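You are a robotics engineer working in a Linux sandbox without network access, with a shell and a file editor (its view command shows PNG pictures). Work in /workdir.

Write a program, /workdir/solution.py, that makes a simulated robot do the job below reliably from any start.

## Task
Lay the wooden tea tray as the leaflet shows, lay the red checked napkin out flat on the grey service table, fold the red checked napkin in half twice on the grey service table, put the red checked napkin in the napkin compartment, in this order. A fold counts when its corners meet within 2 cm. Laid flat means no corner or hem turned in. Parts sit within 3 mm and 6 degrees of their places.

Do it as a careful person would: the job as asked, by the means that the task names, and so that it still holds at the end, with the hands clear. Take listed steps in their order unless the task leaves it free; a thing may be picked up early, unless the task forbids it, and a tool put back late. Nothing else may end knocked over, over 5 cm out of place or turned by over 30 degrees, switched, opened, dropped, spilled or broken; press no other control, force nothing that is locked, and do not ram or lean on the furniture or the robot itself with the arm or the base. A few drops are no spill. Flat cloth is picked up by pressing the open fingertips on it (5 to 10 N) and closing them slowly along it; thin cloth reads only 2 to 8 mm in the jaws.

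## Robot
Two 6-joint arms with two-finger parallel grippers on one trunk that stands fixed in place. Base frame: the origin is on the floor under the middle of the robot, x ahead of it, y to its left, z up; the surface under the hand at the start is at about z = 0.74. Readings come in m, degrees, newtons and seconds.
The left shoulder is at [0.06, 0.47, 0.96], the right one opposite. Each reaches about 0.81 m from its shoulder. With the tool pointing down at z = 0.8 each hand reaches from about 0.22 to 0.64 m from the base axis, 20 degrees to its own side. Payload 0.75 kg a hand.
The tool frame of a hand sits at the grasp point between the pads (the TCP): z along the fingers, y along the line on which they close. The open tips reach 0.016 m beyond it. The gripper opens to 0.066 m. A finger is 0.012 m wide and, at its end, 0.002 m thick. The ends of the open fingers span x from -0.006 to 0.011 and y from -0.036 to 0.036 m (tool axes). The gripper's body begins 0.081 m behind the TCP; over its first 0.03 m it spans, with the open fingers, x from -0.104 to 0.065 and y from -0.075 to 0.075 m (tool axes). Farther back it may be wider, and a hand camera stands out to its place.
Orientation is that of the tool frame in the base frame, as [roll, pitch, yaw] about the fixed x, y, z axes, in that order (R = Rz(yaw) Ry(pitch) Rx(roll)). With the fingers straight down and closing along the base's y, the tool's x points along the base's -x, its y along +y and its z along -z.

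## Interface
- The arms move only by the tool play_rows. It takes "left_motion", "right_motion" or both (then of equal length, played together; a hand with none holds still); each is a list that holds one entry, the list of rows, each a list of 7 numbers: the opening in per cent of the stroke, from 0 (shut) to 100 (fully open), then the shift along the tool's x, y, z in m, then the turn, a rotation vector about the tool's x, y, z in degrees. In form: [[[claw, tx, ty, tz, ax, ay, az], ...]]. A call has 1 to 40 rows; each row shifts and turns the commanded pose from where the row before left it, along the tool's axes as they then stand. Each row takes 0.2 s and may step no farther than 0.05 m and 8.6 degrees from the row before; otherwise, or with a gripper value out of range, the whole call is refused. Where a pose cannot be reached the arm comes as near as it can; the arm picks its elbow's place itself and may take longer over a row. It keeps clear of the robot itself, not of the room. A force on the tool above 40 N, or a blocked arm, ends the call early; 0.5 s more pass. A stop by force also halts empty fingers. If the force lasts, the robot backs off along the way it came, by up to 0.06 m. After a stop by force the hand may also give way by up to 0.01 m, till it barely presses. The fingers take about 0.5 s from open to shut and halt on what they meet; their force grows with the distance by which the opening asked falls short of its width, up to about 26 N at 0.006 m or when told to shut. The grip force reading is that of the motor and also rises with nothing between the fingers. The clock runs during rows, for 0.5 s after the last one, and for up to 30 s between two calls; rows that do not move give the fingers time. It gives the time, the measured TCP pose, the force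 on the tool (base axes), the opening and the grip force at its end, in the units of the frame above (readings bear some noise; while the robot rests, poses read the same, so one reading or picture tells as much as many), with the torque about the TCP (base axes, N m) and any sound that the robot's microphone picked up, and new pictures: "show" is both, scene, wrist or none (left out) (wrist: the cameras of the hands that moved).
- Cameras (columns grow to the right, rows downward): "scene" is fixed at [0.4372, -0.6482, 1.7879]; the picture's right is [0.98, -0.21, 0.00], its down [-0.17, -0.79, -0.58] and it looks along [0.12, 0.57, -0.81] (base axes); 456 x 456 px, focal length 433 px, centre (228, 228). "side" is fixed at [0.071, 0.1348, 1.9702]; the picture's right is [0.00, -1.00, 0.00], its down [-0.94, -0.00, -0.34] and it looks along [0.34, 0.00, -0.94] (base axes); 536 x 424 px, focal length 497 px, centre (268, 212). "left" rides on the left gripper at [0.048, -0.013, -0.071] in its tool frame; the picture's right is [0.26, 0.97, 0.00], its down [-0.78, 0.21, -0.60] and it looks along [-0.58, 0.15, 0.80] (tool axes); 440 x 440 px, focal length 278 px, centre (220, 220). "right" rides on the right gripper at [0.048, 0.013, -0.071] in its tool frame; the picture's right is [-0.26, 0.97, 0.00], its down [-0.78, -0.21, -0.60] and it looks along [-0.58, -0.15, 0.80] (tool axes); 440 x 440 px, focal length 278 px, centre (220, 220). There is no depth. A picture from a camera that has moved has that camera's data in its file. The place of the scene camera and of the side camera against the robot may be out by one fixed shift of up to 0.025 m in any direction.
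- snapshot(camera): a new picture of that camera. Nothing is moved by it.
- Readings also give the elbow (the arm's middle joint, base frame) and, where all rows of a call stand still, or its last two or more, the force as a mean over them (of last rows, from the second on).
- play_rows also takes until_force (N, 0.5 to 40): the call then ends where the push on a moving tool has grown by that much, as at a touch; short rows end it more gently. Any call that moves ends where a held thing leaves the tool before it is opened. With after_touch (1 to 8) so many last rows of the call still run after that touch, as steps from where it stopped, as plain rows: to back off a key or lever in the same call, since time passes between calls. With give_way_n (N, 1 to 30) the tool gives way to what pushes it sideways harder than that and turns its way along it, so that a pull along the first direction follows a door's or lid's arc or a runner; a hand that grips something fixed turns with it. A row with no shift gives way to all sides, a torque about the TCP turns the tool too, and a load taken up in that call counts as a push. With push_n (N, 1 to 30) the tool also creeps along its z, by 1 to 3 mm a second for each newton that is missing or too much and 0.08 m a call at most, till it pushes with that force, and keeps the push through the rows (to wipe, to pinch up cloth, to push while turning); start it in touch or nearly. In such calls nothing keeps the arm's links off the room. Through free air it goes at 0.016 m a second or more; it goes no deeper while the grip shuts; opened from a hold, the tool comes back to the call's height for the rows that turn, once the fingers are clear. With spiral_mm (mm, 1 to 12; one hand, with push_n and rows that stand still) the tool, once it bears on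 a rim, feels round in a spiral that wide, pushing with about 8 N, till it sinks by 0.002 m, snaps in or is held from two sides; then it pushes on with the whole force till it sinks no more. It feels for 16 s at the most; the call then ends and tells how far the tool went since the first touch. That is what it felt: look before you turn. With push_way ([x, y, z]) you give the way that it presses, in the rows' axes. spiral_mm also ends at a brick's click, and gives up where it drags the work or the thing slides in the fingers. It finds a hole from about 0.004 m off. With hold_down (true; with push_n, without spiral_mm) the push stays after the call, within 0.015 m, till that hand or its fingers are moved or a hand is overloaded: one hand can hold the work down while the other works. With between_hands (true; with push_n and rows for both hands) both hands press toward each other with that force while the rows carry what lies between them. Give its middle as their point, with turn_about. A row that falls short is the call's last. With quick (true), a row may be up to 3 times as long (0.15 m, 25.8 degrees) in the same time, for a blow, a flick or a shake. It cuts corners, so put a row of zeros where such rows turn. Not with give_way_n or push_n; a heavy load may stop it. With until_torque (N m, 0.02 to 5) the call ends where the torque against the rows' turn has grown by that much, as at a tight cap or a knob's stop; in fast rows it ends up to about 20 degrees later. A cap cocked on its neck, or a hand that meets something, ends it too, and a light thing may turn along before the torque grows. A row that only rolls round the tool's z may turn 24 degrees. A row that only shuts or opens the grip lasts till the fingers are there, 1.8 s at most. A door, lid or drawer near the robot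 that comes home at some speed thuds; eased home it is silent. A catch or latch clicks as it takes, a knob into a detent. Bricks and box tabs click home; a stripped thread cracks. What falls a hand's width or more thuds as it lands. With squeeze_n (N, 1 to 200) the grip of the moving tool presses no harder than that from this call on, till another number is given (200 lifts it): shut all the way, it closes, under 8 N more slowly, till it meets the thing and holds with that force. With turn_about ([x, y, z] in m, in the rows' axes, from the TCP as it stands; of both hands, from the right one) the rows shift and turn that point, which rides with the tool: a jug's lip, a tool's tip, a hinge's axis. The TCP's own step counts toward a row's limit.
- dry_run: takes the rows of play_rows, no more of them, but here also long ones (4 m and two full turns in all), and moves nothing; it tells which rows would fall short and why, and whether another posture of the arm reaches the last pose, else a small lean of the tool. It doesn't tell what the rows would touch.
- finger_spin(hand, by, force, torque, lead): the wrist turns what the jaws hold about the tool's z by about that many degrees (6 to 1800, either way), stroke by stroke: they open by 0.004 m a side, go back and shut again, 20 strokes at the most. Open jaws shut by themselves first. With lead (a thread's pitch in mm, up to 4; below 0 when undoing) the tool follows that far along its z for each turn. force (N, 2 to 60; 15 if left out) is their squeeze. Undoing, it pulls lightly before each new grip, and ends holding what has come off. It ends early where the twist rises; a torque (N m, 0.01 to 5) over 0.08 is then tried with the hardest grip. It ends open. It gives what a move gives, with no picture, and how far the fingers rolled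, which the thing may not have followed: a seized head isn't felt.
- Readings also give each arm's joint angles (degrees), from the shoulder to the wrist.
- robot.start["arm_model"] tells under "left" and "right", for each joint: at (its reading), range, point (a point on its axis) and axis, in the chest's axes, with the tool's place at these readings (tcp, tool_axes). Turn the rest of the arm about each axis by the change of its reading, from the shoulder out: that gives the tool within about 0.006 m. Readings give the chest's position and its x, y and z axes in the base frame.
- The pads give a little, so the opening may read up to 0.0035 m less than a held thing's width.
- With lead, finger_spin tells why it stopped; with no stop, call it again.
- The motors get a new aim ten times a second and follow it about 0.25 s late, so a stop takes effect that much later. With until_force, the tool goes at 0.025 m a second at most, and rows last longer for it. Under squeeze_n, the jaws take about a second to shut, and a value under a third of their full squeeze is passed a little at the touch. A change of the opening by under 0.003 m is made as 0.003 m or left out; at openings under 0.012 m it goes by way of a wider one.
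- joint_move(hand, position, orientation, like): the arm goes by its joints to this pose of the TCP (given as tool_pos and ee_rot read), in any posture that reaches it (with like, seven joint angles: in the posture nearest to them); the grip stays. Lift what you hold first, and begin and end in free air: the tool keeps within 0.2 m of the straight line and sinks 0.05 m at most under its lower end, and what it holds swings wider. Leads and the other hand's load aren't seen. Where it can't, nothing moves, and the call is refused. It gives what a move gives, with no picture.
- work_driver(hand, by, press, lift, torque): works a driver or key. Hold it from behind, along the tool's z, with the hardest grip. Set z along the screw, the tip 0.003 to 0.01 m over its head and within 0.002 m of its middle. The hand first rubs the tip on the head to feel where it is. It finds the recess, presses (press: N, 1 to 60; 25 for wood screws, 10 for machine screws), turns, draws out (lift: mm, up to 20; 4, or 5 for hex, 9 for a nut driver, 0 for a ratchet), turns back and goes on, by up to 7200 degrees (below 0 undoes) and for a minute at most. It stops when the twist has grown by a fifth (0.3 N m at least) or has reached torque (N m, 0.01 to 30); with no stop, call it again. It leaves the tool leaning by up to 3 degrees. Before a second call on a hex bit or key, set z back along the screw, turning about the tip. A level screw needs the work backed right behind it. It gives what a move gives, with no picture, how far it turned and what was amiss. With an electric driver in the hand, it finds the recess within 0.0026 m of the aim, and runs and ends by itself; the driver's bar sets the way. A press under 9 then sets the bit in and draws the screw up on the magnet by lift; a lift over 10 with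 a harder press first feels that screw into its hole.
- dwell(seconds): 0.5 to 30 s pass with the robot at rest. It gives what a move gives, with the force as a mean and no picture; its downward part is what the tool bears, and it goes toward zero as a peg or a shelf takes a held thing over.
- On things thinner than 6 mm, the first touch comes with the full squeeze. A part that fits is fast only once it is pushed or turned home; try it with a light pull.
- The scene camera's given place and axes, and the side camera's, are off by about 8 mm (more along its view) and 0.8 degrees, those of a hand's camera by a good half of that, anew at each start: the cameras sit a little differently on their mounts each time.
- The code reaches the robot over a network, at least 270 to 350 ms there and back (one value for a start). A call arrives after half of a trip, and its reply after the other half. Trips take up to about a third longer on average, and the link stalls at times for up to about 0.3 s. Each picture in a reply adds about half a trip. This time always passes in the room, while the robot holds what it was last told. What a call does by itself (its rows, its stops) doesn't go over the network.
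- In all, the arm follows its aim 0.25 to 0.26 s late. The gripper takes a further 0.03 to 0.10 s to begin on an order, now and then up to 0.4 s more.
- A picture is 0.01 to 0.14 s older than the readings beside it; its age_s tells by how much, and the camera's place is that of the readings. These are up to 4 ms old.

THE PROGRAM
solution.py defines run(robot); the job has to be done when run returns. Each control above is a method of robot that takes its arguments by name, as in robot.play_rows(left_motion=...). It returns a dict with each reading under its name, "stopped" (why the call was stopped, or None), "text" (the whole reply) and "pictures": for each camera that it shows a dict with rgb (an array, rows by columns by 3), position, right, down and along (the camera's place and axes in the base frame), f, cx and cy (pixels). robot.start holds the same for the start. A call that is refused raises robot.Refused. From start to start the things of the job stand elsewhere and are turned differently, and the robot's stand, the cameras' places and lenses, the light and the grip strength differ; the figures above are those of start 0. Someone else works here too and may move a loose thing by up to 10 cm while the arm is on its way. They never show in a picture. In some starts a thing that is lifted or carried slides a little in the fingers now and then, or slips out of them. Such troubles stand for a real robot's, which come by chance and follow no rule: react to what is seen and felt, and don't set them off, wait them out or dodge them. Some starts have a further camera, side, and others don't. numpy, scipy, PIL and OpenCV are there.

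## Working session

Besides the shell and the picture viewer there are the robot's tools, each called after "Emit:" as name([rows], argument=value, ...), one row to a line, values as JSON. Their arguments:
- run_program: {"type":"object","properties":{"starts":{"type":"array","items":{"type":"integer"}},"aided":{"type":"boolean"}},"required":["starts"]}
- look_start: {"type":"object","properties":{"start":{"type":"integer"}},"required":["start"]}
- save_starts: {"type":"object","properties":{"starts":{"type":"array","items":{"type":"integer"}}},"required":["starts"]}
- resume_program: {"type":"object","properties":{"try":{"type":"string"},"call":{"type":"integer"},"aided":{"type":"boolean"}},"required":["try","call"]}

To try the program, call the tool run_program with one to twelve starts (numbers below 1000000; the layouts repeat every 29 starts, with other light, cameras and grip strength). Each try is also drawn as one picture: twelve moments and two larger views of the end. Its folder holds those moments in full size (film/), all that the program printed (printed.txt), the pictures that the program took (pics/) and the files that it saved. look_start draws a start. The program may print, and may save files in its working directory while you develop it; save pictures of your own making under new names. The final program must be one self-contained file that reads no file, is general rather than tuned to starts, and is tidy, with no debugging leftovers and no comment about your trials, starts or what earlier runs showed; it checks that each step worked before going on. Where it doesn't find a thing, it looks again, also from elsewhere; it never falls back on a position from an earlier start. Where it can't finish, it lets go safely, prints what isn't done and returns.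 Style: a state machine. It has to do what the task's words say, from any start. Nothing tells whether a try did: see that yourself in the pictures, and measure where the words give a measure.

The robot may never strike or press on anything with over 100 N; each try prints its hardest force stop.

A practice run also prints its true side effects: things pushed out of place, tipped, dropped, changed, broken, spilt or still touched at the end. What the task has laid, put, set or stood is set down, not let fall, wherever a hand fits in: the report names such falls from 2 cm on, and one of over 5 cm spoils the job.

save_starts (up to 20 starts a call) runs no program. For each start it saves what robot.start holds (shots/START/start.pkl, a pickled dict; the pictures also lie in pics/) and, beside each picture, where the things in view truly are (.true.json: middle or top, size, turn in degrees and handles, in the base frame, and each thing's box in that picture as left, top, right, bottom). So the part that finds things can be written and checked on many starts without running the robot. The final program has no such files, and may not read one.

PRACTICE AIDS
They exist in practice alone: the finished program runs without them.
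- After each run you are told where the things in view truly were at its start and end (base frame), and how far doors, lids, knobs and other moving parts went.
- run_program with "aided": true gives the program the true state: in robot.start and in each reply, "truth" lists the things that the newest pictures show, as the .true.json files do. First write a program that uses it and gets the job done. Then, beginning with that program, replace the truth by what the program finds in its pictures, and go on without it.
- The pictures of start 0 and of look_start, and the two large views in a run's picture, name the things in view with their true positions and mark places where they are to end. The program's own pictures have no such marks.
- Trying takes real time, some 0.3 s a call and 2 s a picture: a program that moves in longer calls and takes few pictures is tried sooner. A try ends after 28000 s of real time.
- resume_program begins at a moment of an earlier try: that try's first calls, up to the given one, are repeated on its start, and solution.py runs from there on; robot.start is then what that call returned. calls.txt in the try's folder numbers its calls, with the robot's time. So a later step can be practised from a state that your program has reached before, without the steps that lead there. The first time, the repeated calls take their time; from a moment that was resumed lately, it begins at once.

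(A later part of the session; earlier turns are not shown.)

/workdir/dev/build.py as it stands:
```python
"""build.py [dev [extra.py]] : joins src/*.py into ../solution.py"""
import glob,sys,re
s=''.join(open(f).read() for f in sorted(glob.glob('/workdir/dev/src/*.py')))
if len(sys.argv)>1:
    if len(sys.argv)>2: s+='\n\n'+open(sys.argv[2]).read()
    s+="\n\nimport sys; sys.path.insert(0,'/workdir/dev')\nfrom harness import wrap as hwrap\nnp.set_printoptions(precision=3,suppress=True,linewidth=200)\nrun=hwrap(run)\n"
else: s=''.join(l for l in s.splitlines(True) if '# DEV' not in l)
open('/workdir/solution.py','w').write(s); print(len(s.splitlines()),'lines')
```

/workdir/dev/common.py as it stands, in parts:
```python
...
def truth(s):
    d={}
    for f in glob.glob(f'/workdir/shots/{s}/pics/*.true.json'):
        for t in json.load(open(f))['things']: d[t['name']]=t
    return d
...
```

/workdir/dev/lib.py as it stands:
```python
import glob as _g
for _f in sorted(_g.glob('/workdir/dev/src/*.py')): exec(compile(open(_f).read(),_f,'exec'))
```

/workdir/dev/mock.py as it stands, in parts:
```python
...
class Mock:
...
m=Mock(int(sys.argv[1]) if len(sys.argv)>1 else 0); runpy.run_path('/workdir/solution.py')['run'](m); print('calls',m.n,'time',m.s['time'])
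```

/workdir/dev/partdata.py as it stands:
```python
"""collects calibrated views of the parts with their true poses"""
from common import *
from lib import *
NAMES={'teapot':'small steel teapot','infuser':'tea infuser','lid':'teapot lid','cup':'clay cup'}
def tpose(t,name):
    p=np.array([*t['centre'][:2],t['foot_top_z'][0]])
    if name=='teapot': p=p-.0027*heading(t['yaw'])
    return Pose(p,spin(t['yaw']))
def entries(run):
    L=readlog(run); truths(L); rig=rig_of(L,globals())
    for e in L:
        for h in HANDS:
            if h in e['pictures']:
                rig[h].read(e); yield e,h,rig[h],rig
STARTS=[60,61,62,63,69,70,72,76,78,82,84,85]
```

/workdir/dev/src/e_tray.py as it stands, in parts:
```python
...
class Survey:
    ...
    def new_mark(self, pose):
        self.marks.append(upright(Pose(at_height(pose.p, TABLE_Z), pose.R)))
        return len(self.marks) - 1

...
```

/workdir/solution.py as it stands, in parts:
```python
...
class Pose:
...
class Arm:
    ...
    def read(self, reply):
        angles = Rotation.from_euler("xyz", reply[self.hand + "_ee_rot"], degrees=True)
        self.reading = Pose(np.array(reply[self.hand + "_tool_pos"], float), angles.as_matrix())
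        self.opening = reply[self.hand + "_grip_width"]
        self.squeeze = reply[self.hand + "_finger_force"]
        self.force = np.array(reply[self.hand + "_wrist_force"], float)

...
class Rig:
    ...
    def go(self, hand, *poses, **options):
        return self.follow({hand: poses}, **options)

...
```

```bash
cd /workdir/dev; cat src/h_parts.py src/i_handling.py src/e_tray.py
```

```text
# ---------------------------------------------------------------- the tea things and how they look

@dataclass(frozen=True, eq=False)
class Part:
    """A round tea thing in its own frame: the origin under its middle, the pot's handle along x."""
    name: str
    height: float
    rings: tuple            # its sharp circles, the two plainest first: radius, height, sign and channel
    grip_height: float      # of the finger ends
    width: float            # between the jaws
    opening: float          # of the jaws on their way to it
    place: np.ndarray       # in the tray's frame
    entry: float = 0.003    # how high over its place it has to be in line
    grip_aside: float = 0.0     # from its axis, along the line on which the jaws close
    bulk: tuple = ((0.0, 0.03),)    # upright cylinders that cover it: place along x, and radius


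POT = Part("teapot", 0.08, ((0.0235, 0.0705, 1, LIGHT), (0.0305, 0.08, 1, LIGHT), (0.0332, 0.08, -1, LIGHT)),
           0.05, 0.015, 0.036, LARGE_MAT, grip_aside=0.03, bulk=((0.0, 0.041), (0.056, 0.015), (-0.053, 0.012)))
INFUSER = Part("infuser", 0.048, ((0.0191, 0.048, 1, LIGHT), (0.029, 0.048, -1, LIGHT)),
               0.041, 0.056, FULL_OPENING, LARGE_MAT + 0.025 * UP, entry=0.052)
FILLED_POT = replace(POT, name="filled teapot", rings=((0.0191, 0.073, 1, LIGHT),) + POT.rings[1:],
                     grip_height=0.052, width=0.02, opening=0.038, grip_aside=0.028)
LID = Part("lid", 0.03, ((0.008, 0.028, 1, LIGHT), (0.029, 0.01, -1, LIGHT)),
           0.015, 0.0145, 0.036, LARGE_MAT + 0.066 * UP, entry=0.01)
CUP = Part("cup", 0.062, ((0.0245, 0.062, 1, LIGHT), (0.0245, 0.062, 1, WARM)),
           0.038, 0.056, FULL_OPENING, SMALL_MAT)
PARTS = (POT, INFUSER, LID, CUP)
WALL_GRIP_TILT = 9.0        # how the jaws sit on the pot's shoulder and ledge
HANDLE_BEARING = -90.0      # on the tray; the spout then points at the small mat
HANDLE = np.array([[0.043, 0, 0.06], [0.058, 0, 0.06], [0.065, 0, 0.048], [0.064, 0, 0.028], [0.058, 0, 0.017]])
SPOUT_TIP = np.array([-0.0605, 0.0, 0.07])


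def circles(part):
    outlines = [ring(*circle) for circle in part.rings]
    return sum(outlines[1:], outlines[0])


def clear_of_body(points, eye):
    """Which points of the pot its body doesn't hide from an eye, both in the pot's frame."""
    rays = points + np.linspace(0, 0.1, 21)[:, None, None] * unit(eye - points)
    return ~np.any((np.linalg.norm(rays[..., :2], axis=-1) < 0.042) & (rays[..., 2] < 0.076), 0)


def handle_outline(pose, view):
    """The silhouette of the pot's handle."""
    eye, sides = pose.inverse()(view.camera.p), []
    for start, end in zip(HANDLE, HANDLE[1:]):
        aside = unit(np.cross(end - start, eye - start))
        sides += [segment(start + 0.005 * side, end + 0.005 * side, side, 1, count=6) for side in (aside, -aside)]
    outline = sum(sides[1:], sides[0])
    sights = unit(outline.points + 0.002 * outline.across - eye)
    middles = outline.points - 0.005 * outline.across - eye
    on_itself = np.linalg.norm(np.cross(sights[:, None], middles), axis=-1).min(1) < 0.0058
    return outline[~on_itself & clear_of_body(outline.points, eye)]


def handle_evidence(view, pose, angles):
    """For each turn of the pot: how well the picture shows a black handle, and a bright spout tip opposite."""
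    smooth = np.log(cv2.GaussianBlur(view.rgb.astype(np.float32), (0, 0), 0.8) + 6)
    most, least, around = smooth.max(2), smooth.min(2), heading(np.arange(0.0, 360.0, 30.0))
    scores = []
    for angle in angles:
        tried = Pose(pose.p, pose.R @ spin(angle))
        outline = handle_outline(tried, view)
        outer, inner = (tried(outline.points + gap * outline.across) for gap in (0.0025, -0.002))
        darker = np.clip((sample(most, view.project(outer)) - sample(most, view.project(inner))) / 0.4, -0.5, 1)
        darker *= view.sees(outer) & view.sees(inner)
        flanks = [darker[side * outline.across[:, 1] > 0].sum() for side in (1, -1)]
        middle, rim = (sample(least, view.project(tried(SPOUT_TIP + r * around))) for r in (0.002, 0.0062))
        shown = view.sees(tried(SPOUT_TIP[None])) & clear_of_body(SPOUT_TIP[None], tried.inverse()(view.camera.p))
        scores.append(min(flanks) + darker.sum() / 4 + 4 * shown[0] * np.clip(np.percentile(middle - rim, 20) / 0.25, 0, 1))
    return np.array(scores)


def turn_pot(sightings, span=180):
    """The pot's pose with its handle where the pictures show it, and how far that turn beats any other.

    Each sighting is a view and the pot's pose in it, all with the same first guess at the turn.
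    """
    angles = np.arange(-span, span, 2.0)
    scores = sum(handle_evidence(view, pose, angles) for view, pose in sightings)
    best, pose = np.argmax(scores), sightings[-1][1]
    apart = wrap(angles - angles[best])
    weights = np.maximum(scores - 0.6 * scores[best], 0) * (np.abs(apart) < 9) + 1e-9 * (apart == 0)
    lead = scores[best] - np.max(scores[np.abs(apart) > 15], initial=0.0)
    return Pose(pose.p, pose.R @ spin(angles[best] + weights @ apart / weights.sum())), lead


def circle_map(view, plan, radius, z, sign, channel):
    """For each foot position on a plan: how well the picture shows one circle there, and the share of it in view."""
    pixels = view.project(plan.points + z * UP)
    clear = cv2.erode((sample(view.clear, pixels) > 0.99).astype(np.float32), np.ones((3, 3), np.uint8))
    slope = np.stack(np.gradient(sample(view.channels[channel], pixels)), -1)
    slope *= (clear / np.sqrt(np.sum(slope ** 2, -1) + 0.03 ** 2))[..., None]
    half = int(radius / plan.cell) + 3
    offsets = np.moveaxis(np.mgrid[-half:half + 1, -half:half + 1], 0, -1).astype(float)
    band = np.exp(-0.5 * ((np.linalg.norm(offsets, axis=-1) - radius / plan.cell) / 0.6) ** 2)
    kernel = sign * unit(offsets) * (band / band.sum())[..., None]
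    return (sum(cv2.filter2D(slope[..., k], -1, kernel[..., k], borderType=cv2.BORDER_CONSTANT) for k in (0, 1)),
            cv2.filter2D(clear, -1, band / band.sum(), borderType=cv2.BORDER_CONSTANT))


def fit_part(view, part, start, tilt=0.0):
    """Refines a part's pose in one picture."""
    reach = max(0.003 * view.f / norm(view.camera.p - start.p), 2.5)
    return fit_outline(view, lambda _: circles(part), start, [0.006, 0.006, 0.005, tilt, tilt, 0],
                       (reach, 0.6 * reach, 2, 2))


def colour_fits(view, part, pose):
    """Whether a find has the part's colour inside its first circle and on the rim round it: clay, or grey."""
    radius, z = part.rings[0][:2]
    points = pose(np.concatenate([ring(share * radius, z, 1).points for share in (0.8, 1.06)]))
    pixels = view.project(points[view.sees(points)])
    red, green = (sample(view.rgb[..., k].astype(float), pixels) + 8 for k in (0, 1))
    return len(pixels) > 0 and (np.percentile(red / green, 25) > 1.35) == (part is CUP)


def spot_part(view, part, near, span, rises=(-0.01, -0.005, 0.0, 0.005, 0.01)):
    """Seeks a part that stands upright round a point; gives how sure the find is (over 1: sure) and its fit."""
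    best = (-np.inf, None)
    for rise in rises:
        centre = view.on_plane(view.project(near + part.rings[0][1] * UP), near[2] + part.rings[0][1] + rise)
        plan = Plan(centre[:2] - span - 0.04, centre[:2] + span + 0.04, 0.0016, near[2] + rise)
        maps = [circle_map(view, plan, *circle) for circle in part.rings[:2]]
        shares = [found / np.maximum(seen, 0.6) for found, seen in maps]
        score = (np.mean(shares, 0) + np.min(shares, 0)) / 2 - (np.abs(plan.points - centre)[..., :2].max(-1) > span)
        cell = np.unravel_index(np.argmax(score), score.shape)
        if score[cell] > best[0]:
            best = score[cell], Pose(plan.at(cell))
    fit = fit_part(view, part, best[1])
    return (best[0] + fit.support * min(fit.seen / 0.6, 1)) / 1.1 * colour_fits(view, part, fit.pose), fit


# ---------------------------------------------------------------- planning grips and ways

HAND_BALLS = np.array([[0, y, -0.095, 0.024] for y in (-0.052, -0.026, 0, 0.026, 0.052)]
                      + [[-0.045, 0, -0.105, 0.025], [-0.078, 0, -0.1, 0.03], [0.048, 0, -0.078, 0.022],
                         [0, 0, -0.135, 0.035], [0, 0, -0.17, 0.03], [0, 0, -0.2, 0.035]])
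FINGER_BALLS = np.array([[0.003, 0.003, 0.008, 0.008], [0, 0.008, -0.012, 0.014], [-0.002, 0.013, -0.04, 0.022]])
PLATFORM_FRONT, PLATFORM_TOP = 0.178, 0.83


def hand_balls(pose, opening):
    """Centres and radii of balls that cover a hand."""
    finger = FINGER_BALLS + [0, opening / 2, 0, 0]
    balls = np.concatenate([HAND_BALLS, finger, finger * [1, -1, 1, 1]])
    return pose(balls[:, :3]), balls[:, 3]


def part_balls(part, pose):
    """Centres and radii of balls that reach as low and as wide as a part."""
    along, radii = np.array(part.bulk).T
    return pose(np.stack([along, 0 * along, radii], 1)), radii


@dataclass
class Room:
    """What the hands have to keep clear of: the tray, and the parts that stand about."""
    tray: Pose
    parts: dict

    def without(self, *parts):
        return Room(self.tray, {part: pose for part, pose in self.parts.items() if part not in parts})

    def rise(self, centres, radii, margin=0.012):
        """How far balls have to be lifted to clear these, the robot's platform and the leaflet behind the tray."""
        local, reach = self.tray.inverse()(centres), radii + margin
        tops = [(centres[:, 0] - radii < PLATFORM_FRONT + margin / 2) * PLATFORM_TOP,
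                (np.max(np.abs(local[:, :2]) - TRAY_HALF, 1) < reach) * (TABLE_Z + TRAY_HEIGHT),
                (centres[:, 1] < 0.12) * (TABLE_Z + 2.3 * (local[:, 0] + 0.65 * radii - TRAY_HALF[0] - 0.005))]
        for part, pose in self.parts.items():
            for centre, radius in zip(*part_balls(part, pose)):
                tops.append((np.linalg.norm((centres - centre)[:, :2], axis=1) < reach + radius) * (pose.p[2] + part.height))
        tops = np.max(tops, 0)
        return float(np.max((tops + reach - centres[:, 2]) * (tops > TABLE_Z), initial=0.0))


def awkwardness(hand, pose, opening, room):
    """A cost for having the hand at a pose; infinite where it can't be there."""
    if not within_reach(hand, pose):
        return np.inf
    joints, (centres, radii) = joints_of(hand, pose), hand_balls(pose, opening)
    outward = np.max(np.abs(centres[:, 1]) + radii) - max(0.6, abs(pose.p[1]) + 0.03)
    return (abs(joints[5]) / 90 + abs(joints[3]) / 30 + max(45 - joints[2], 0) / 10 + 100 * max(outward, 0)
            + 400 * room.rise(centres, radii, 0.008))


def best_viewpoint(arm, room, target, distance, roll=0):
    """A tool pose, near the given roll, from which the hand's camera looks down steeply on a point."""
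    def cost(option):
        pose = aimed_at(arm, target, distance, *option)
        slant = np.degrees(np.arccos(unit((pose @ arm.mount).p - target)[2]))
        return (max(slant - 24, 0) / 5 + abs(option[0]) / 50 + abs(option[1] - roll) / 40
                + awkwardness(arm.hand, pose, FULL_OPENING, room))

    return aimed_at(arm, target, distance, *min(product(range(-20, 65, 5), range(-150, 151, 30)), key=cost))


def grip_pose(part, foot, forward, lean, side):
    """The tool's pose on a part. The pot is held by its wall, with one finger reaching down through its mouth."""
    axes = facing(forward, lean)
    if not part.grip_aside:
        return Pose(foot + part.grip_height * UP - axes @ TIP, axes)
    axes = turn(side * WALL_GRIP_TILT * heading(forward)) @ axes
    mouth = foot + part.rings[0][1] * UP + side * part.grip_aside * heading(forward + 90)
    return Pose(mouth - axes @ (TIP - [0.001, 0, part.rings[0][1] - part.grip_height]), axes)


def plan_grip(hand, part, source, goal, room, keep_turn):
    """The tool's poses for taking a part at one pose and setting it down, upright, at another."""
    def costs(foot, lean, side, forwards, lift):
        poses = [grip_pose(part, foot, forward, lean, side) for forward in forwards]
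        return poses, np.array([awkwardness(hand, pose, part.opening, room) if within_reach(hand, pose.raised(lift))
                                else np.inf for pose in poses])

    best, forwards = (np.inf, None, None), np.arange(-180, 180, 10)
    handle = bearing(source.R[:, 0])
    for lean, side in product(sorted(range(-20, 46, 5), key=abs), (1, -1) if part.grip_aside else (1,)):
        if abs(lean) / 6 > best[0]:
            break
        takes, taking = costs(source.p, lean, side, forwards, 0.055)
        puts, putting = costs(goal.p, lean, side, forwards + keep_turn * (bearing(goal.R[:, 0]) - handle), 0.06)
        if part.grip_aside:
            taking += np.maximum(np.abs(wrap(forwards - handle, 180)) - 48, 0)
        last = np.arange(len(forwards)) if keep_turn else np.full(len(forwards), np.argmin(putting))
        total = abs(lean) / 6 + taking + putting[last]
        first = np.argmin(total)
        if total[first] < best[0]:
            best = total[first], takes[first], puts[last[first]]
    return best


def low_route(hand, part, held, start, end, room):
    """Poses that carry a part upright from start to end, round the other things and no higher than need be."""
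    turning = wrap(bearing(end.R[:, 1]) - bearing(start.R[:, 1]))
    natural = joints_of(hand, end)[[0, 5]] - joints_of(hand, start)[[0, 5]]
    turning += 360 * np.round((natural[0] - natural[1] - turning) / 360)
    first, last, shares = (start @ held).p, (end @ held).p, np.linspace(0, 1, 25)
    across, best = unit(np.cross(UP, last - first)), (np.inf, None)
    for early, late in product((0, 0.06, -0.06, 0.12, -0.12, 0.2, -0.2), repeat=2):
        bow = 3 * shares * (1 - shares) * (early * (1 - shares) + late * shares)
        feet = at_height(first, TABLE_Z) + shares[:, None] * level(last - first) + bow[:, None] * across
        poses = [start.turned(spin(share * turning), first).shifted(foot - first) for share, foot in zip(shares, feet)]
        rises = [max(0.016, room.rise(*hand_balls(pose, part.width)), room.rise(*part_balls(part, pose @ held)))
                 for pose in poses]
        gaps = np.linalg.norm(feet[:, None] - feet, axis=-1)
        rises = np.max(ndimage.maximum_filter1d(rises, 3) - 1.5 * gaps, 1)
        route = [pose.raised(rise) for pose, rise in zip(poses, rises)]
        cost = np.trace(gaps, 1) + 8 * rises.max() + 4 * rises.mean()
        if cost < best[0]:
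            cost += 0.2 * sum(not within_reach(hand, pose) for pose in route)
            cost += 10 * max(np.abs(feet[1:-1, 1]).max() - 0.55, 0)
            best = min(best, (cost, route), key=lambda option: option[0])
    return thinned(best[1])


def thinned(route):
    """Leaves out the poses of a route that lie on the straight way between their neighbours."""
    kept = [route[0]]
    for pose, following in zip(route[1:], route[2:]):
        aside = norm(np.cross(pose.p - kept[-1].p, unit(following.p - kept[-1].p)))
        if aside > 0.0015 or norm(turn_vector(following.R @ kept[-1].R.T)) > 20:
            kept.append(pose)
    return kept + route[-1:]


# ---------------------------------------------------------------- the tray, and calibration on it

TRAY_HALF, TRAY_HEIGHT, TRAY_FLOOR, MAT_TOP = (0.176, 0.123), 0.026, 0.006, 0.008
LARGE_MAT, SMALL_MAT = np.array([0.103, -0.036, MAT_TOP]), np.array([0.103, 0.074, MAT_TOP])
MAT_RADII = (0.046, 0.031)
COMPARTMENT, COMPARTMENT_HALF = np.array([-0.069, 0.0, TRAY_FLOOR]), (0.1, 0.116)


class Plan:
    """A grid on a level plane onto which pictures are laid flat; rows run along x, columns along y."""

    def __init__(self, low, high, cell, z=TABLE_Z):
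        self.low, self.cell = at_height(low, z), cell
        counts = np.round((np.array(high[:2]) - low[:2]) / cell).astype(int)
        self.points = self.at(np.moveaxis(np.indices(counts), 0, -1))

    def at(self, cells):
        cells = np.asarray(cells, float)
        return self.low + self.cell * np.concatenate([cells, 0 * cells[..., :1]], -1)

    def cells(self, points):
        return (np.asarray(points) - self.low)[..., :2] / self.cell

    def laid(self, view, image):
        return sample(image, view.project(self.points)).astype(np.float32)


def tray_outline(pose, view):
    eye = pose.inverse()(view.camera.p)
    outline = (ring(MAT_RADII[0], MAT_TOP, -1, GREEN, LARGE_MAT) + ring(MAT_RADII[1], MAT_TOP, -1, GREEN, SMALL_MAT, 40))
    for axis in (0, 1):
        for side in (1, -1):
            out, half_side = side * np.eye(3)[axis], TRAY_HALF[1 - axis] * np.eye(3)[1 - axis]
            middle = out * TRAY_HALF[axis] + UP * (0.0 if eye @ out > TRAY_HALF[axis] else TRAY_HEIGHT)
            outline += segment(middle - half_side, middle + half_side, out, -1, WARM, 30)
    return outline


def spot_tray(view, near, span):
    """The tray's rough pose in one picture: two green discs on a wooden oblong."""
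    plan = Plan(near[:2] - span - 0.22, near[:2] + span + 0.22, 0.005, TABLE_Z + MAT_TOP)
    green = plan.laid(view, np.clip(view.channels[GREEN] / 0.3, -1, 1) * view.clear)
    local = Plan(np.array([-0.22, -0.22]), np.array([0.225, 0.225]), plan.cell).points * [1, 1, 0]
    best = (-np.inf, None)
    for yaw in range(-180, 180, 5):
        points = local @ spin(yaw)
        on_mat = sum(np.linalg.norm((points - mat)[..., :2], axis=-1) < radius
                     for mat, radius in zip((LARGE_MAT, SMALL_MAT), MAT_RADII))
        beyond = np.max(np.abs(points[..., :2]) - TRAY_HALF, -1)
        pattern = 5.0 * on_mat - 1.0 * (beyond < 0) + 1.0 * (np.abs(beyond - 0.0125) < 0.0125)
        match = cv2.matchTemplate(green, pattern.astype(np.float32), cv2.TM_CCORR)
        cell = np.unravel_index(np.argmax(match), match.shape)
        if match[cell] > best[0]:
            best = match[cell], Pose(at_height(plan.at(cell) + 0.22, TABLE_Z), spin(yaw))
    return best[1]


def fit_tray(view, start, reaches=(16, 12, 8, 6, 4, 3, 2)):
    return fit_outline(view, lambda pose: tray_outline(pose, view), start, [0.015] * 3 + [4] * 3, reaches)


class Survey:
    """Sightings of things at rest, and the calibration of the arms that explains them all. Mark 0 is the tray."""

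    def __init__(self, rig):
        self.rig, self.marks, self.sightings = rig, [], []

    def new_mark(self, pose):
        self.marks.append(upright(Pose(at_height(pose.p, TABLE_Z), pose.R)))
        return len(self.marks) - 1

    def note(self, hand, view, fit, mark):
        self.sightings.append((hand, joints_of(hand, self.rig[hand].reading), view, fit, mark))

    def calibrate(self):
        """Finds the joint offsets of the arms and the places of the marks; gives the tray's pose."""
        rig, spread = self.rig, np.array([1.0, 1.0, 1.0, 3.0, 2.0, 2.0, 0.006, 0.006, 0.006])
        usual = np.array([[0.3, 0.1, 0.8], [0.5, 0.15, 0.8], [0.3, 0.45, 0.8], [0.5, 0.4, 0.8]])
        usual = [(hand, point, joints_of(hand, Pose(point, DOWN)))
                 for hand, side in zip(HANDS, (1, -1)) for point in usual * [1, side, 1]]

        def applied(x):
            for hand, values in zip(HANDS, x[:18].reshape(2, 9) * spread):
                rig[hand].offsets, rig[hand].shift = values[:6], values[6:]
            marks = [mark.shifted(level(0.01 * move)) for mark, move in zip(self.marks, x[19:].reshape(-1, 2))]
            return [Pose(marks[0].p, spin(x[18]) @ marks[0].R)] + marks[1:]

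        def misses(x):
            marks, found = applied(x), [x[:18], 0.1 * x[18:]]
            for hand, joints, view, fit, mark in self.sightings:
                view.camera = rig[hand].pose_at(joints) @ rig[hand].mount
                miss = np.sum((view.project(marks[mark](fit.points)) - fit.edges) * fit.normal, 1)
                found.append(miss * (5 if mark else 10) / np.sqrt(len(miss)))
            return np.concatenate(found + [(rig[hand].pose_at(joints).p - point) / 0.006 for hand, point, joints in usual])

        known = [np.r_[rig[hand].offsets, rig[hand].shift] / spread for hand in HANDS]
        self.marks = applied(least_squares(misses, np.concatenate(known + [np.zeros(1 + 2 * len(self.marks))]), max_nfev=6).x)
        return self.marks[0]


def aimed_at(arm, target, distance, lean, roll):
    """The tool pose that shows a point above the fingers in the hand's picture."""
    axes = hand_axes(arm.hand, target, lean, roll)
    pose = Pose(target - axes @ arm.mount(distance * unit(np.array([0.0, -0.27, 1.0]))), axes)
    return pose.raised(max(TABLE_Z + 0.135 - pose.p[2], 0.0))


def viewpoint(arm, target, distance, lean=0, roll=0):
    """The same, leaning as much more as the arm's reach demands; None if that doesn't help."""
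    poses = (aimed_at(arm, target, distance, tried, roll) for tried in range(lean, 70, 3))
    return next((pose for pose in poses if within_reach(arm.hand, pose)), None)
```

```bash
cd /workdir/dev; cat mock.py harness.py; cat src/b_edges.py src/c_fingers.py
```

```text
"""Smoke test: perfect arms, start pictures only."""
import sys, runpy, os, copy
from common import *
from scipy.spatial.transform import Rotation as Rot
import lib as B
class Refused(Exception): pass
class Mock:
    Refused=Refused
    def __init__(s,k):
        k%=29; s.start=load(k); s.start["truth"]=list(truth(k).values()); s.s=dict(s.start); s.n=0
        s.dir={h:np.zeros(6) for h in('left','right')}
    def reply(s,cams):
        r={k:v for k,v in s.s.items() if k!='arm_model'}; r['pictures']={c:s.start['pictures'][c] for c in cams}; r['text']='time'; s.n+=1
        assert s.n<3000
        return r
    def play_rows(s,left_motion=None,right_motion=None,show='none',**kw):
        import json; json.dumps([left_motion,right_motion,kw]); moved=[]
        if left_motion and right_motion: assert len(left_motion[0])==len(right_motion[0])
        for h,m in(('left',left_motion),('right',right_motion)):
            if not m: continue
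            moved.append(h); assert 1<=len(m[0])<=40,len(m[0])
            p=np.array(s.s[h+'_tool_pos']); R=Rot.from_euler('xyz',s.s[h+'_ee_rot'],degrees=True)
            j=B.joints_of(h,B.Pose(p,R.as_matrix())); c=B.pose_of(h,j+B.joint_lag(j,s.dir[h]))
            for r in m[0]:
                assert 0<=r[0]<=100 and np.linalg.norm(r[1:4])<=0.05 and np.linalg.norm(r[4:])<=8.6,r
                c=c@B.Pose(np.array(r[1:4]),B.turn(r[4:])); cj=B.joints_of(h,c); k=cj
                for _ in range(3): lo,hi=cj-B.joint_lag(k,np.ones(6)),cj-B.joint_lag(k,-np.ones(6)); k=np.clip(j,lo,hi)
                j=k; s.dir[h]=1-2*(j-lo)/(hi-lo)
            P=B.pose_of(h,j); p,R=P.p,Rot.from_matrix(P.R)
            s.s[h+'_tool_pos']=list(p); s.s[h+'_ee_rot']=list(R.as_euler('xyz',degrees=True)); s.s[h+'_grip_width']=max(r[0]*0.00066,0.002)
        s.s['time']+=0.2*len(m[0] if m else left_motion[0])+0.8
        return s.reply({'none':[],'wrist':moved,'both':moved+['scene'],'scene':['scene']}[show])
    def snapshot(s,camera): return s.reply([camera])
    def dwell(s,seconds): return s.reply([])
    def joint_move(s,hand,position,orientation,like=None):
        s.s[hand+'_tool_pos']=list(position); s.s[hand+'_ee_rot']=list(orientation); return s.reply([])
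os.makedirs('/tmp/mock',exist_ok=True); os.chdir('/tmp/mock')
m=Mock(int(sys.argv[1]) if len(sys.argv)>1 else 0); runpy.run_path('/workdir/solution.py')['run'](m); print('calls',m.n,'time',m.s['time'])
"""Development only: records every reply of the robot."""
import pickle, time, sys, traceback, numpy as np, cv2
class Rec:
    def __init__(s,robot):
        s._r=robot; s.truth={}; s.fresh={}; s.start=robot.start; s.Refused=robot.Refused; s.log=[]; s.tag='start'; s.n=0; s.last=robot.start
        s._add('start',{},robot.start,0)
    def _add(s,name,kw,r,dt):
        e={k:v for k,v in r.items() if k!='pictures'}
        e['pictures']={c:dict({k:v for k,v in p.items() if k!='rgb'},png=cv2.imencode('.png',p['rgb'],[cv2.IMWRITE_PNG_COMPRESSION,1])[1]) for c,p in r.get('pictures',{}).items()}
        e.update(call=name,kw=kw,tag=s.tag,real=dt,n=s.n)
        if name=='snapshot':
            for k,v in s.last.items():
                if k not in e: e[k]=v
        else: s.last={k:v for k,v in r.items() if k not in('pictures','truth')}
        if 'truth' in r: s.truth={**s.truth,**{t['name']:t for t in r['truth']}}; s.fresh={t['name']:t for t in r['truth']}
        s.log.append(e)
    def note(s,**kw): s.log[-1].setdefault('notes',{}).update(kw)
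    def __getattr__(s,name):
        f=getattr(s._r,name)
        def g(**kw):
            t=time.time(); r=f(**kw); s.n+=1; s._add(name,kw,r,time.time()-t); return r
        return g
    def save(s): pickle.dump(s.log,open('log.pkl','wb'))
def wrap(fn):
    def run(robot):
        r=Rec(robot); out=sys.stdout; f=open('out.txt','w'); sys.stdout=f; t=time.time()
        try: fn(r)
        except Exception: traceback.print_exc(file=f); traceback.print_exc(file=out)
        finally:
            sys.stdout=out; f.close(); r.save()
            L=open('out.txt').read().strip().split('\n'); print(L[-1][:200],'| real %.0f'%(time.time()-t))
    return run


# ---------------------------------------------------------------- pictures and edge models

LIGHT, GREEN, WARM = 0, 1, 2


class View:
    """A picture with the pose of its camera (x right, y down, z along the view)."""

    def __init__(self, picture, camera=None):
        axes = np.stack([picture[k] for k in ("right", "down", "along")], 1)
        self.camera = camera or Pose(np.array(picture["position"], float), axes)
        self.picture, self.rgb = picture, picture["rgb"]
        self.f = picture["f"]
        self.centre = np.array([picture["cx"], picture["cy"]]) - 0.5
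        self.clear = np.ones(self.rgb.shape[:2], np.float32)
        r, g, b = np.moveaxis(cv2.GaussianBlur(self.rgb.astype(np.float32), (0, 0), 0.7), 2, 0)
        total = r + g + b
        scale = max(float(np.percentile(total, 70)), 60.0)
        self.channels = [total / scale, 3 * (g - r) / scale, 3 * (r - b) / scale]

    def project(self, points):
        local = (np.asarray(points) - self.camera.p) @ self.camera.R
        return self.centre + self.f * local[..., :2] / np.maximum(local[..., 2:], 1e-3)

    def on_plane(self, pixels, z):
        flat = (np.asarray(pixels, float) - self.centre) / self.f
        rays = np.concatenate([flat, np.ones_like(flat[..., :1])], -1) @ self.camera.R.T
        return self.camera.p + rays * (z - self.camera.p[2]) / np.minimum(rays[..., 2:], -1e-3)

    def sees(self, points):
        return sample(self.clear, self.project(points)) > 0.99


def sample(image, pixels, outside=0.0):
    """Bilinear values of an image at an array of pixel positions."""
    where = [pixels[..., 1], pixels[..., 0]]
    return ndimage.map_coordinates(image, where, order=1, cval=outside)


@dataclass
class Outline:
    """Points on a thing's edges; a channel rises (sign 1), falls (-1) or does either (0) along `across`."""
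    points: np.ndarray
    along: np.ndarray
    across: np.ndarray
    sign: np.ndarray
    channel: np.ndarray

    def __add__(self, other):
        return Outline(*(np.concatenate(pair) for pair in zip(vars(self).values(), vars(other).values())))

    def __getitem__(self, chosen):
        return Outline(*(values[chosen] for values in vars(self).values()))


def ring(radius, z, sign, channel=LIGHT, centre=(0.0, 0.0), count=60):
    angles = np.arange(count) * 360.0 / count
    return Outline(at_height(centre, z) + radius * heading(angles), heading(angles + 90), heading(angles),
                   np.full(count, sign), np.full(count, channel))


def segment(start, end, across, sign, channel=LIGHT, count=20):
    start, end = np.array(start, float), np.array(end, float)
    points = start + (np.arange(count)[:, None] + 0.5) / count * (end - start)
    return Outline(points, np.tile(unit(end - start), (count, 1)), np.tile(np.array(across, float), (count, 1)),
                   np.full(count, sign), np.full(count, channel))


def edge_profiles(view, outline, pose, reach):
    """How strongly the picture changes at half-pixel steps across each projected outline point."""
    pixels = view.project(pose(outline.points))
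    tangent = unit(view.project(pose(outline.points + 1e-4 * outline.along)) - pixels)
    normal = tangent[:, ::-1] * [1, -1]
    outward = view.project(pose(outline.points + 1e-4 * outline.across)) - pixels
    normal *= np.where(np.sum(normal * outward, 1) < 0, -1, 1)[:, None]
    steps = np.arange(-reach - 1.5, reach + 1.51, 0.5)
    grid = pixels[:, None] + steps[:, None] * normal[:, None]
    values = np.zeros(grid.shape[:2])
    for channel in np.unique(outline.channel):
        rows = outline.channel == channel
        for side in (-1, 0, 1):
            values[rows] += sample(view.channels[channel], grid[rows] + side * tangent[rows, None]) / 3
    slope = values[:, 4:] - values[:, :-4]
    slope = np.where(outline.sign[:, None] == 0, np.abs(slope), slope * outline.sign[:, None])
    clear = ndimage.minimum_filter1d(sample(view.clear, grid), 7, axis=1)[:, 2:-2] > 0.99
    return pixels, normal, steps[2:-2], slope * clear, clear[:, clear.shape[1] // 2]


def nearest_edges(view, outline, pose, reach):
    """For each outline point: the edge found near it, its normal, its strength, and whether it is in view."""
    pixels, normal, steps, slope, visible = edge_profiles(view, outline, pose, reach)
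    inner = slope[:, 1:-1]
    peaks = (inner >= slope[:, :-2]) & (inner > slope[:, 2:])
    appeal = peaks * np.sqrt(np.maximum(inner, 0)) * np.exp(-0.5 * (steps[1:-1] / (0.7 * reach)) ** 2)
    rows, best = np.arange(len(pixels)), np.argmax(appeal, 1) + 1
    before, peak, after = (slope[rows, best + k] for k in (-1, 0, 1))
    offset = steps[best] + 0.25 * np.clip((before - after) / np.minimum(before - 2 * peak + after, -1e-9), -1, 1)
    strength = np.where(appeal.max(1) > 0, peak, 0.0)
    return pixels + offset[:, None] * normal, normal, strength, visible


@dataclass
class Fit:
    """A fitted pose, the shares of the outline that were confirmed and in view, and the confirming edges."""
    pose: Pose
    support: float
    seen: float
    points: np.ndarray
    edges: np.ndarray
    normal: np.ndarray


def fit_outline(view, shape, start, spread, reaches, prior=None):
    """Moves and turns a model until its outline lies on the picture's edges.

    shape(pose) gives the outline; spread holds the prior's widths (three shifts, three turns).
    """
    prior, pose = prior or start, start
    spread = np.maximum(np.array(spread, float), 1e-7)
    probe = np.array([1e-4] * 3 + [0.05] * 3)

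    def varied(base, change):
        return Pose(base.p + change[:3], turn(change[3:]) @ base.R)

    for reach in reaches:
        outline = shape(pose)
        edges, normal, strength, visible = nearest_edges(view, outline, pose, reach)
        trust = np.clip(strength / 0.08, 0, 1) ** 2

        def misses(candidate):
            return np.sum((view.project(candidate(outline.points)) - edges) * normal, 1)

        now = misses(pose)
        slopes = np.stack([(misses(varied(pose, d)) - now) / d.sum() for d in np.diag(probe)], 1) * spread
        drift = np.r_[pose.p - prior.p, turn_vector(pose.R @ prior.R.T)] / spread
        change = np.zeros(6)
        for width in np.geomspace(reach, max(0.15 * reach, 0.45), 5):
            weight = trust / (1 + ((now + slopes @ change) / width) ** 2) ** 2
            normal_matrix = (slopes.T * weight) @ slopes + np.eye(6)
            change = -np.linalg.solve(normal_matrix, (slopes.T * weight) @ now + drift)
        pose = varied(pose, change * spread)
    hits = (np.abs(misses(pose)) < 0.9) & (strength > 0.035) & visible
    return Fit(pose, hits.sum() / max(visible.sum(), 1), visible.mean(), outline.points[hits], edges[hits], normal[hits])


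# ---------------------------------------------------------------- the hand as its camera sees it

FULL_OPENING = 0.066
TIP = np.array([0.003, 0.0, 0.015])     # middle between the finger ends, in the tool frame


def finger_outline(opening):
    """The straight silhouette edges near both finger ends, in the tool frame."""
    parts = []
    for side in (1, -1):
        def at(x, y, z):
            return x, side * (opening / 2 + y), z
        parts += [segment(at(0.0085, 0.0025, 0.014), at(0.0146, 0.0155, -0.016), (1, 0, 0), 1, count=20),
                  segment(at(-0.00185, 0.0001, 0.014), at(-0.01615, 0.004, -0.026), (0, -side, 0), 1, count=24),
                  segment(at(0.007, 0.0, 0.0151), at(-0.001, 0.0, 0.01495), (0, -side, 0), 1, count=8)]
    return sum(parts[1:], parts[0])


def hide_fingers(view, tool, opening):
    """Marks the parts of a hand camera's picture that the fingers cover."""
    mask = np.zeros(view.clear.shape, np.uint8)
    tip = [(0.0083, 0.0, 0.015), (0.0083, 0.0022, 0.015), (-0.0016, 0.0, 0.015), (-0.0016, 0.0022, 0.015)]
    shank = [(0.0185, 0.024, -0.035), (0.0185, 0.0, -0.035), (-0.025, 0.0065, -0.051), (-0.025, 0.03, -0.051)]
    root = [(0.0185, 0.0, -0.029), (0.0185, 0.06, -0.029), (0.02, 0.0, -0.06), (-0.03, 0.008, -0.075),
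            (-0.03, 0.06, -0.075), (0.02, 0.06, -0.06)]
    for side in (1, -1):
        for corners in (tip + shank, root):
            points = (np.array(corners) + [0, opening / 2, 0]) * [1, side, 1]
            hull = cv2.convexHull(np.round(view.project(tool(points))).astype(np.int32))
            cv2.fillConvexPoly(mask, hull, 1)
    view.clear = 1 - cv2.dilate(mask, np.ones((5, 5), np.uint8)).astype(np.float32)


def locate_camera(picture, given_mount, opening):
    """The true place of a hand camera in the tool frame, from where it sees the fingers."""
    view, outline, still = View(picture, given_mount), finger_outline(opening), Pose(np.zeros(3))
    smooth = cv2.GaussianBlur(view.channels[LIGHT], (0, 0), 1.5)
    normal = edge_profiles(view, outline, still, 1)[1]
    shifts = np.stack(np.meshgrid(*[np.arange(-0.012, 0.0121, 0.001)] * 3), -1).reshape(-1, 1, 3)
    pixels = view.project(outline.points + shifts)
    rise = np.clip(sample(smooth, pixels + normal) - sample(smooth, pixels - normal), -0.1, 0.1).sum(1)
    fit = fit_outline(view, lambda _: outline, Pose(shifts[np.argmax(rise), 0]),
                      [0.004] * 3 + [0.4] * 3, (6, 4, 2, 2), still)
    return fit.pose.inverse() @ given_mount, fit.support
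```

```bash
cd /workdir/dev; cat > mock2.py <<'EOF'
"""Smoke test with stubbed vision: kinematics, planning and call limits only."""
import sys,types
src=open('/workdir/dev/mock.py').read().split("os.makedirs")[0]; exec(src)
from partdata import NAMES,tpose
import time
os.makedirs('/tmp/mock',exist_ok=True); os.chdir('/tmp/mock')
for k in map(int,sys.argv[1:]):
    G={}; exec(compile(open('/workdir/solution.py').read(),'solution.py','exec'),G); m=Mock(k); T=truth(k%29); Pose=G['Pose']
    tr=T.get('wooden tea tray',{'centre':[.488,-.305]})['centre']
    def st(rig):
        s=G['Survey'](rig); s.new_mark(Pose(np.array([tr[0],tr[1],.74]))); s.note=lambda *a:None; return s
    G['survey_tray']=st
    at={p:tpose(T[NAMES[p.name]],p.name) for p in G['PARTS']}; at={p:Pose(P.p,P.R) for p,P in at.items()}
    A=lambda p:at[G['POT'] if p is G['FILLED_POT'] else p]
    G['spot_part']=lambda v,p,near,span,rises=0:(2,G['Fit'](Pose(A(p).p),1,1,0,0,0)); G['turn_pot']=lambda s,span=0:(at[G['POT']],9)
    W=G['Waiter']; W.in_hand=lambda s,h,p,held,span:held
    mo=W.miss_of; cnt={}
    def miss(s,p):
        mo(s,p); s.room.parts[p]=A(p); cnt[p]=cnt.get(p,0)+1; return 2 if cnt[p]==1 else 0
    W.miss_of=miss; W.follow_tray=lambda s,v:None
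    def carry(s,h,p,held,route,step):
        s.rig.go(h,*route,step=step,rest=1,show=True); z=max((P@held).p[2] for P in route)-.74
        if len(route)>2: print('ROUTE',h,p.name,len(route),'zmax %.3f'%z,'unreach',sum(not G['within_reach'](h,P) for P in route))
    W.carry=carry; lg=W.let_go
    def let_go(s,h,p): at[G['POT'] if p is G['FILLED_POT'] else p]=s.room.parts[p]; lg(s,h,p)
    W.let_go=let_go; tk=W.take
    def take(s,h,p,src,t): print('GRIP',h,p.name,np.round(src.p[:2],2),'lean %.0f'%np.degrees(np.arccos(-t.R[2,2])),np.round(G['joints_of'](h,t))); return tk(s,h,p,src,t)
    W.take=take; t0=time.time(); G['run'](m); print('start',k,'calls',m.n,'time',m.s['time'],'cpu %.0f'%(time.time()-t0))
    os.system(f'cp out.txt out{k}.txt')
EOF
python3 build.py dev; timeout 500 python3 mock2.py 3 11; grep -v "low\|near\|take \[" /tmp/mock/out3.txt | head -70
```

```text
1447 lines
recal 0 9 | real 6
start 3 calls 204 time 347.1999999999996 cpu 6
recal 0 9 | real 6
start 11 calls 204 time 343.9999999999997 cpu 6
STATE find_tray t 0 n 0
STATE find_parts t 0 n 0
STATE next_part t 5 n 2
STATE hand_over t 5 n 2
GRIP left teapot [0.76 0.45] lean 41 [ -2.  16.  33. -10.  33.   1.]
ROUTE left teapot 9 zmax 0.016 unreach 0
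   set [-0.  0. -2.] [-0.2 -0.6 -0.6]
STATE place_part t 34 n 15
GRIP right teapot [0.41 0.01] lean 10 [54. 21. 34.  9. 72.  2.]
ROUTE right teapot 7 zmax 0.038 unreach 0
   set [-0.   0.1  5. ] [ 0.4 -0.4 -0.3]
STATE check_part t 64 n 31
  check teapot 2.00 [0. 0.] rise 0.0 twist 0.0 
STATE place_part t 67 n 32
GRIP right teapot [ 0.59 -0.34] lean 9 [ 14.  30.  50.  -8.  65. -33.]
   set [ 0.  -0.1  5. ] [ 0.4 -0.4 -0.3]
STATE check_part t 87 n 46
  check teapot 2.00 [0. 0.] rise 0.0 twist 0.0 
STATE next_part t 90 n 47
STATE hand_over t 90 n 47
GRIP left infuser [0.44 0.35] lean 5 [-18.  54. 102.  -0.  37.   3.]
ROUTE left infuser 3 zmax 0.016 unreach 0
   set [-0.4 -0.3 -2. ] [-0.2 -0.6 -0.6]
STATE place_part t 114 n 61
GRIP right infuser [0.41 0.01] lean 10 [54. 26. 45. -1. 61.  5.]
ROUTE right infuser 10 zmax 0.100 unreach 0
   set [ 0.  -0.1 18. ] [ 0.4 -0.4 -0.3]
STATE check_part t 146 n 78
  check infuser 2.00 [0. 0.] rise 0.0 twist 0.0 
STATE place_part t 147 n 79
GRIP right infuser [ 0.59 -0.34] lean 0 [14. 31. 48.  0. 73.  4.]
   set [ 0. -0. 18.] [ 0.4 -0.4 -0.3]
STATE check_part t 168 n 94
  check infuser 2.00 [0. 0.] rise 0.0 twist 0.0 
STATE next_part t 169 n 95
STATE check_part t 169 n 95
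  check filled teapot 2.00 [0. 0.] rise 0.0 twist 0.0 
STATE place_part t 171 n 96
GRIP right filled teapot [ 0.59 -0.34] lean 9 [ 14.  30.  50.  -8.  65. -33.]
   set [ 0.  -0.1  5. ] [ 0.4 -0.4 -0.3]
STATE check_part t 191 n 110
  check filled teapot 2.00 [0. 0.] rise 0.0 twist 0.0 
STATE next_part t 193 n 111
STATE hand_over t 193 n 111
GRIP left lid [0.54 0.22] lean 5 [-28.  31.  60.  -0.  56.   2.]
ROUTE left lid 3 zmax 0.016 unreach 0
   set [-0.5 -0.4 -2. ] [-0.2 -0.6 -0.6]
STATE place_part t 217 n 125
GRIP right lid [0.41 0.01] lean 10 [54. 23. 46. -1. 58.  5.]
ROUTE right lid 10 zmax 0.100 unreach 0
   set [-0.   0.1 12. ] [ 0.4 -0.4 -0.3]
STATE check_part t 246 n 141
  check lid 0.21 [-1.5  0.3] rise -1.0 twist 0.0 [-0.1  0.5]
STATE place_part t 248 n 142
GRIP right lid [ 0.59 -0.34] lean 0 [14. 32. 47.  0. 75.  4.]
   set [ 0.  0. 12.] [ 0.4 -0.4 -0.3]
STATE check_part t 266 n 156
  check lid 0.19 [-1.4  0.2] rise -1.4 twist 0.0 [-0.   0.8]
STATE next_part t 267 n 157
STATE hand_over t 267 n 157
GRIP left cup [0.58 0.33] lean 5 [-15.  34.  61.   0.  58.  -5.]
ROUTE left cup 4 zmax 0.016 unreach 0
   set [-0.1 -0.1 -2. ] [-0.2 -0.6 -0.6]
STATE place_part t 293 n 171
GRIP right cup [0.41 0.01] lean 10 [54. 26. 45. -1. 60.  5.]
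ROUTE right cup 7 zmax 0.038 unreach 0
   set [-0. -0.  5.] [ 0.4 -0.4 -0.3]
STATE check_part t 321 n 187
  check cup 2.00 [0. 0.] rise 0.0 twist 0.0 
STATE place_part t 323 n 188
```

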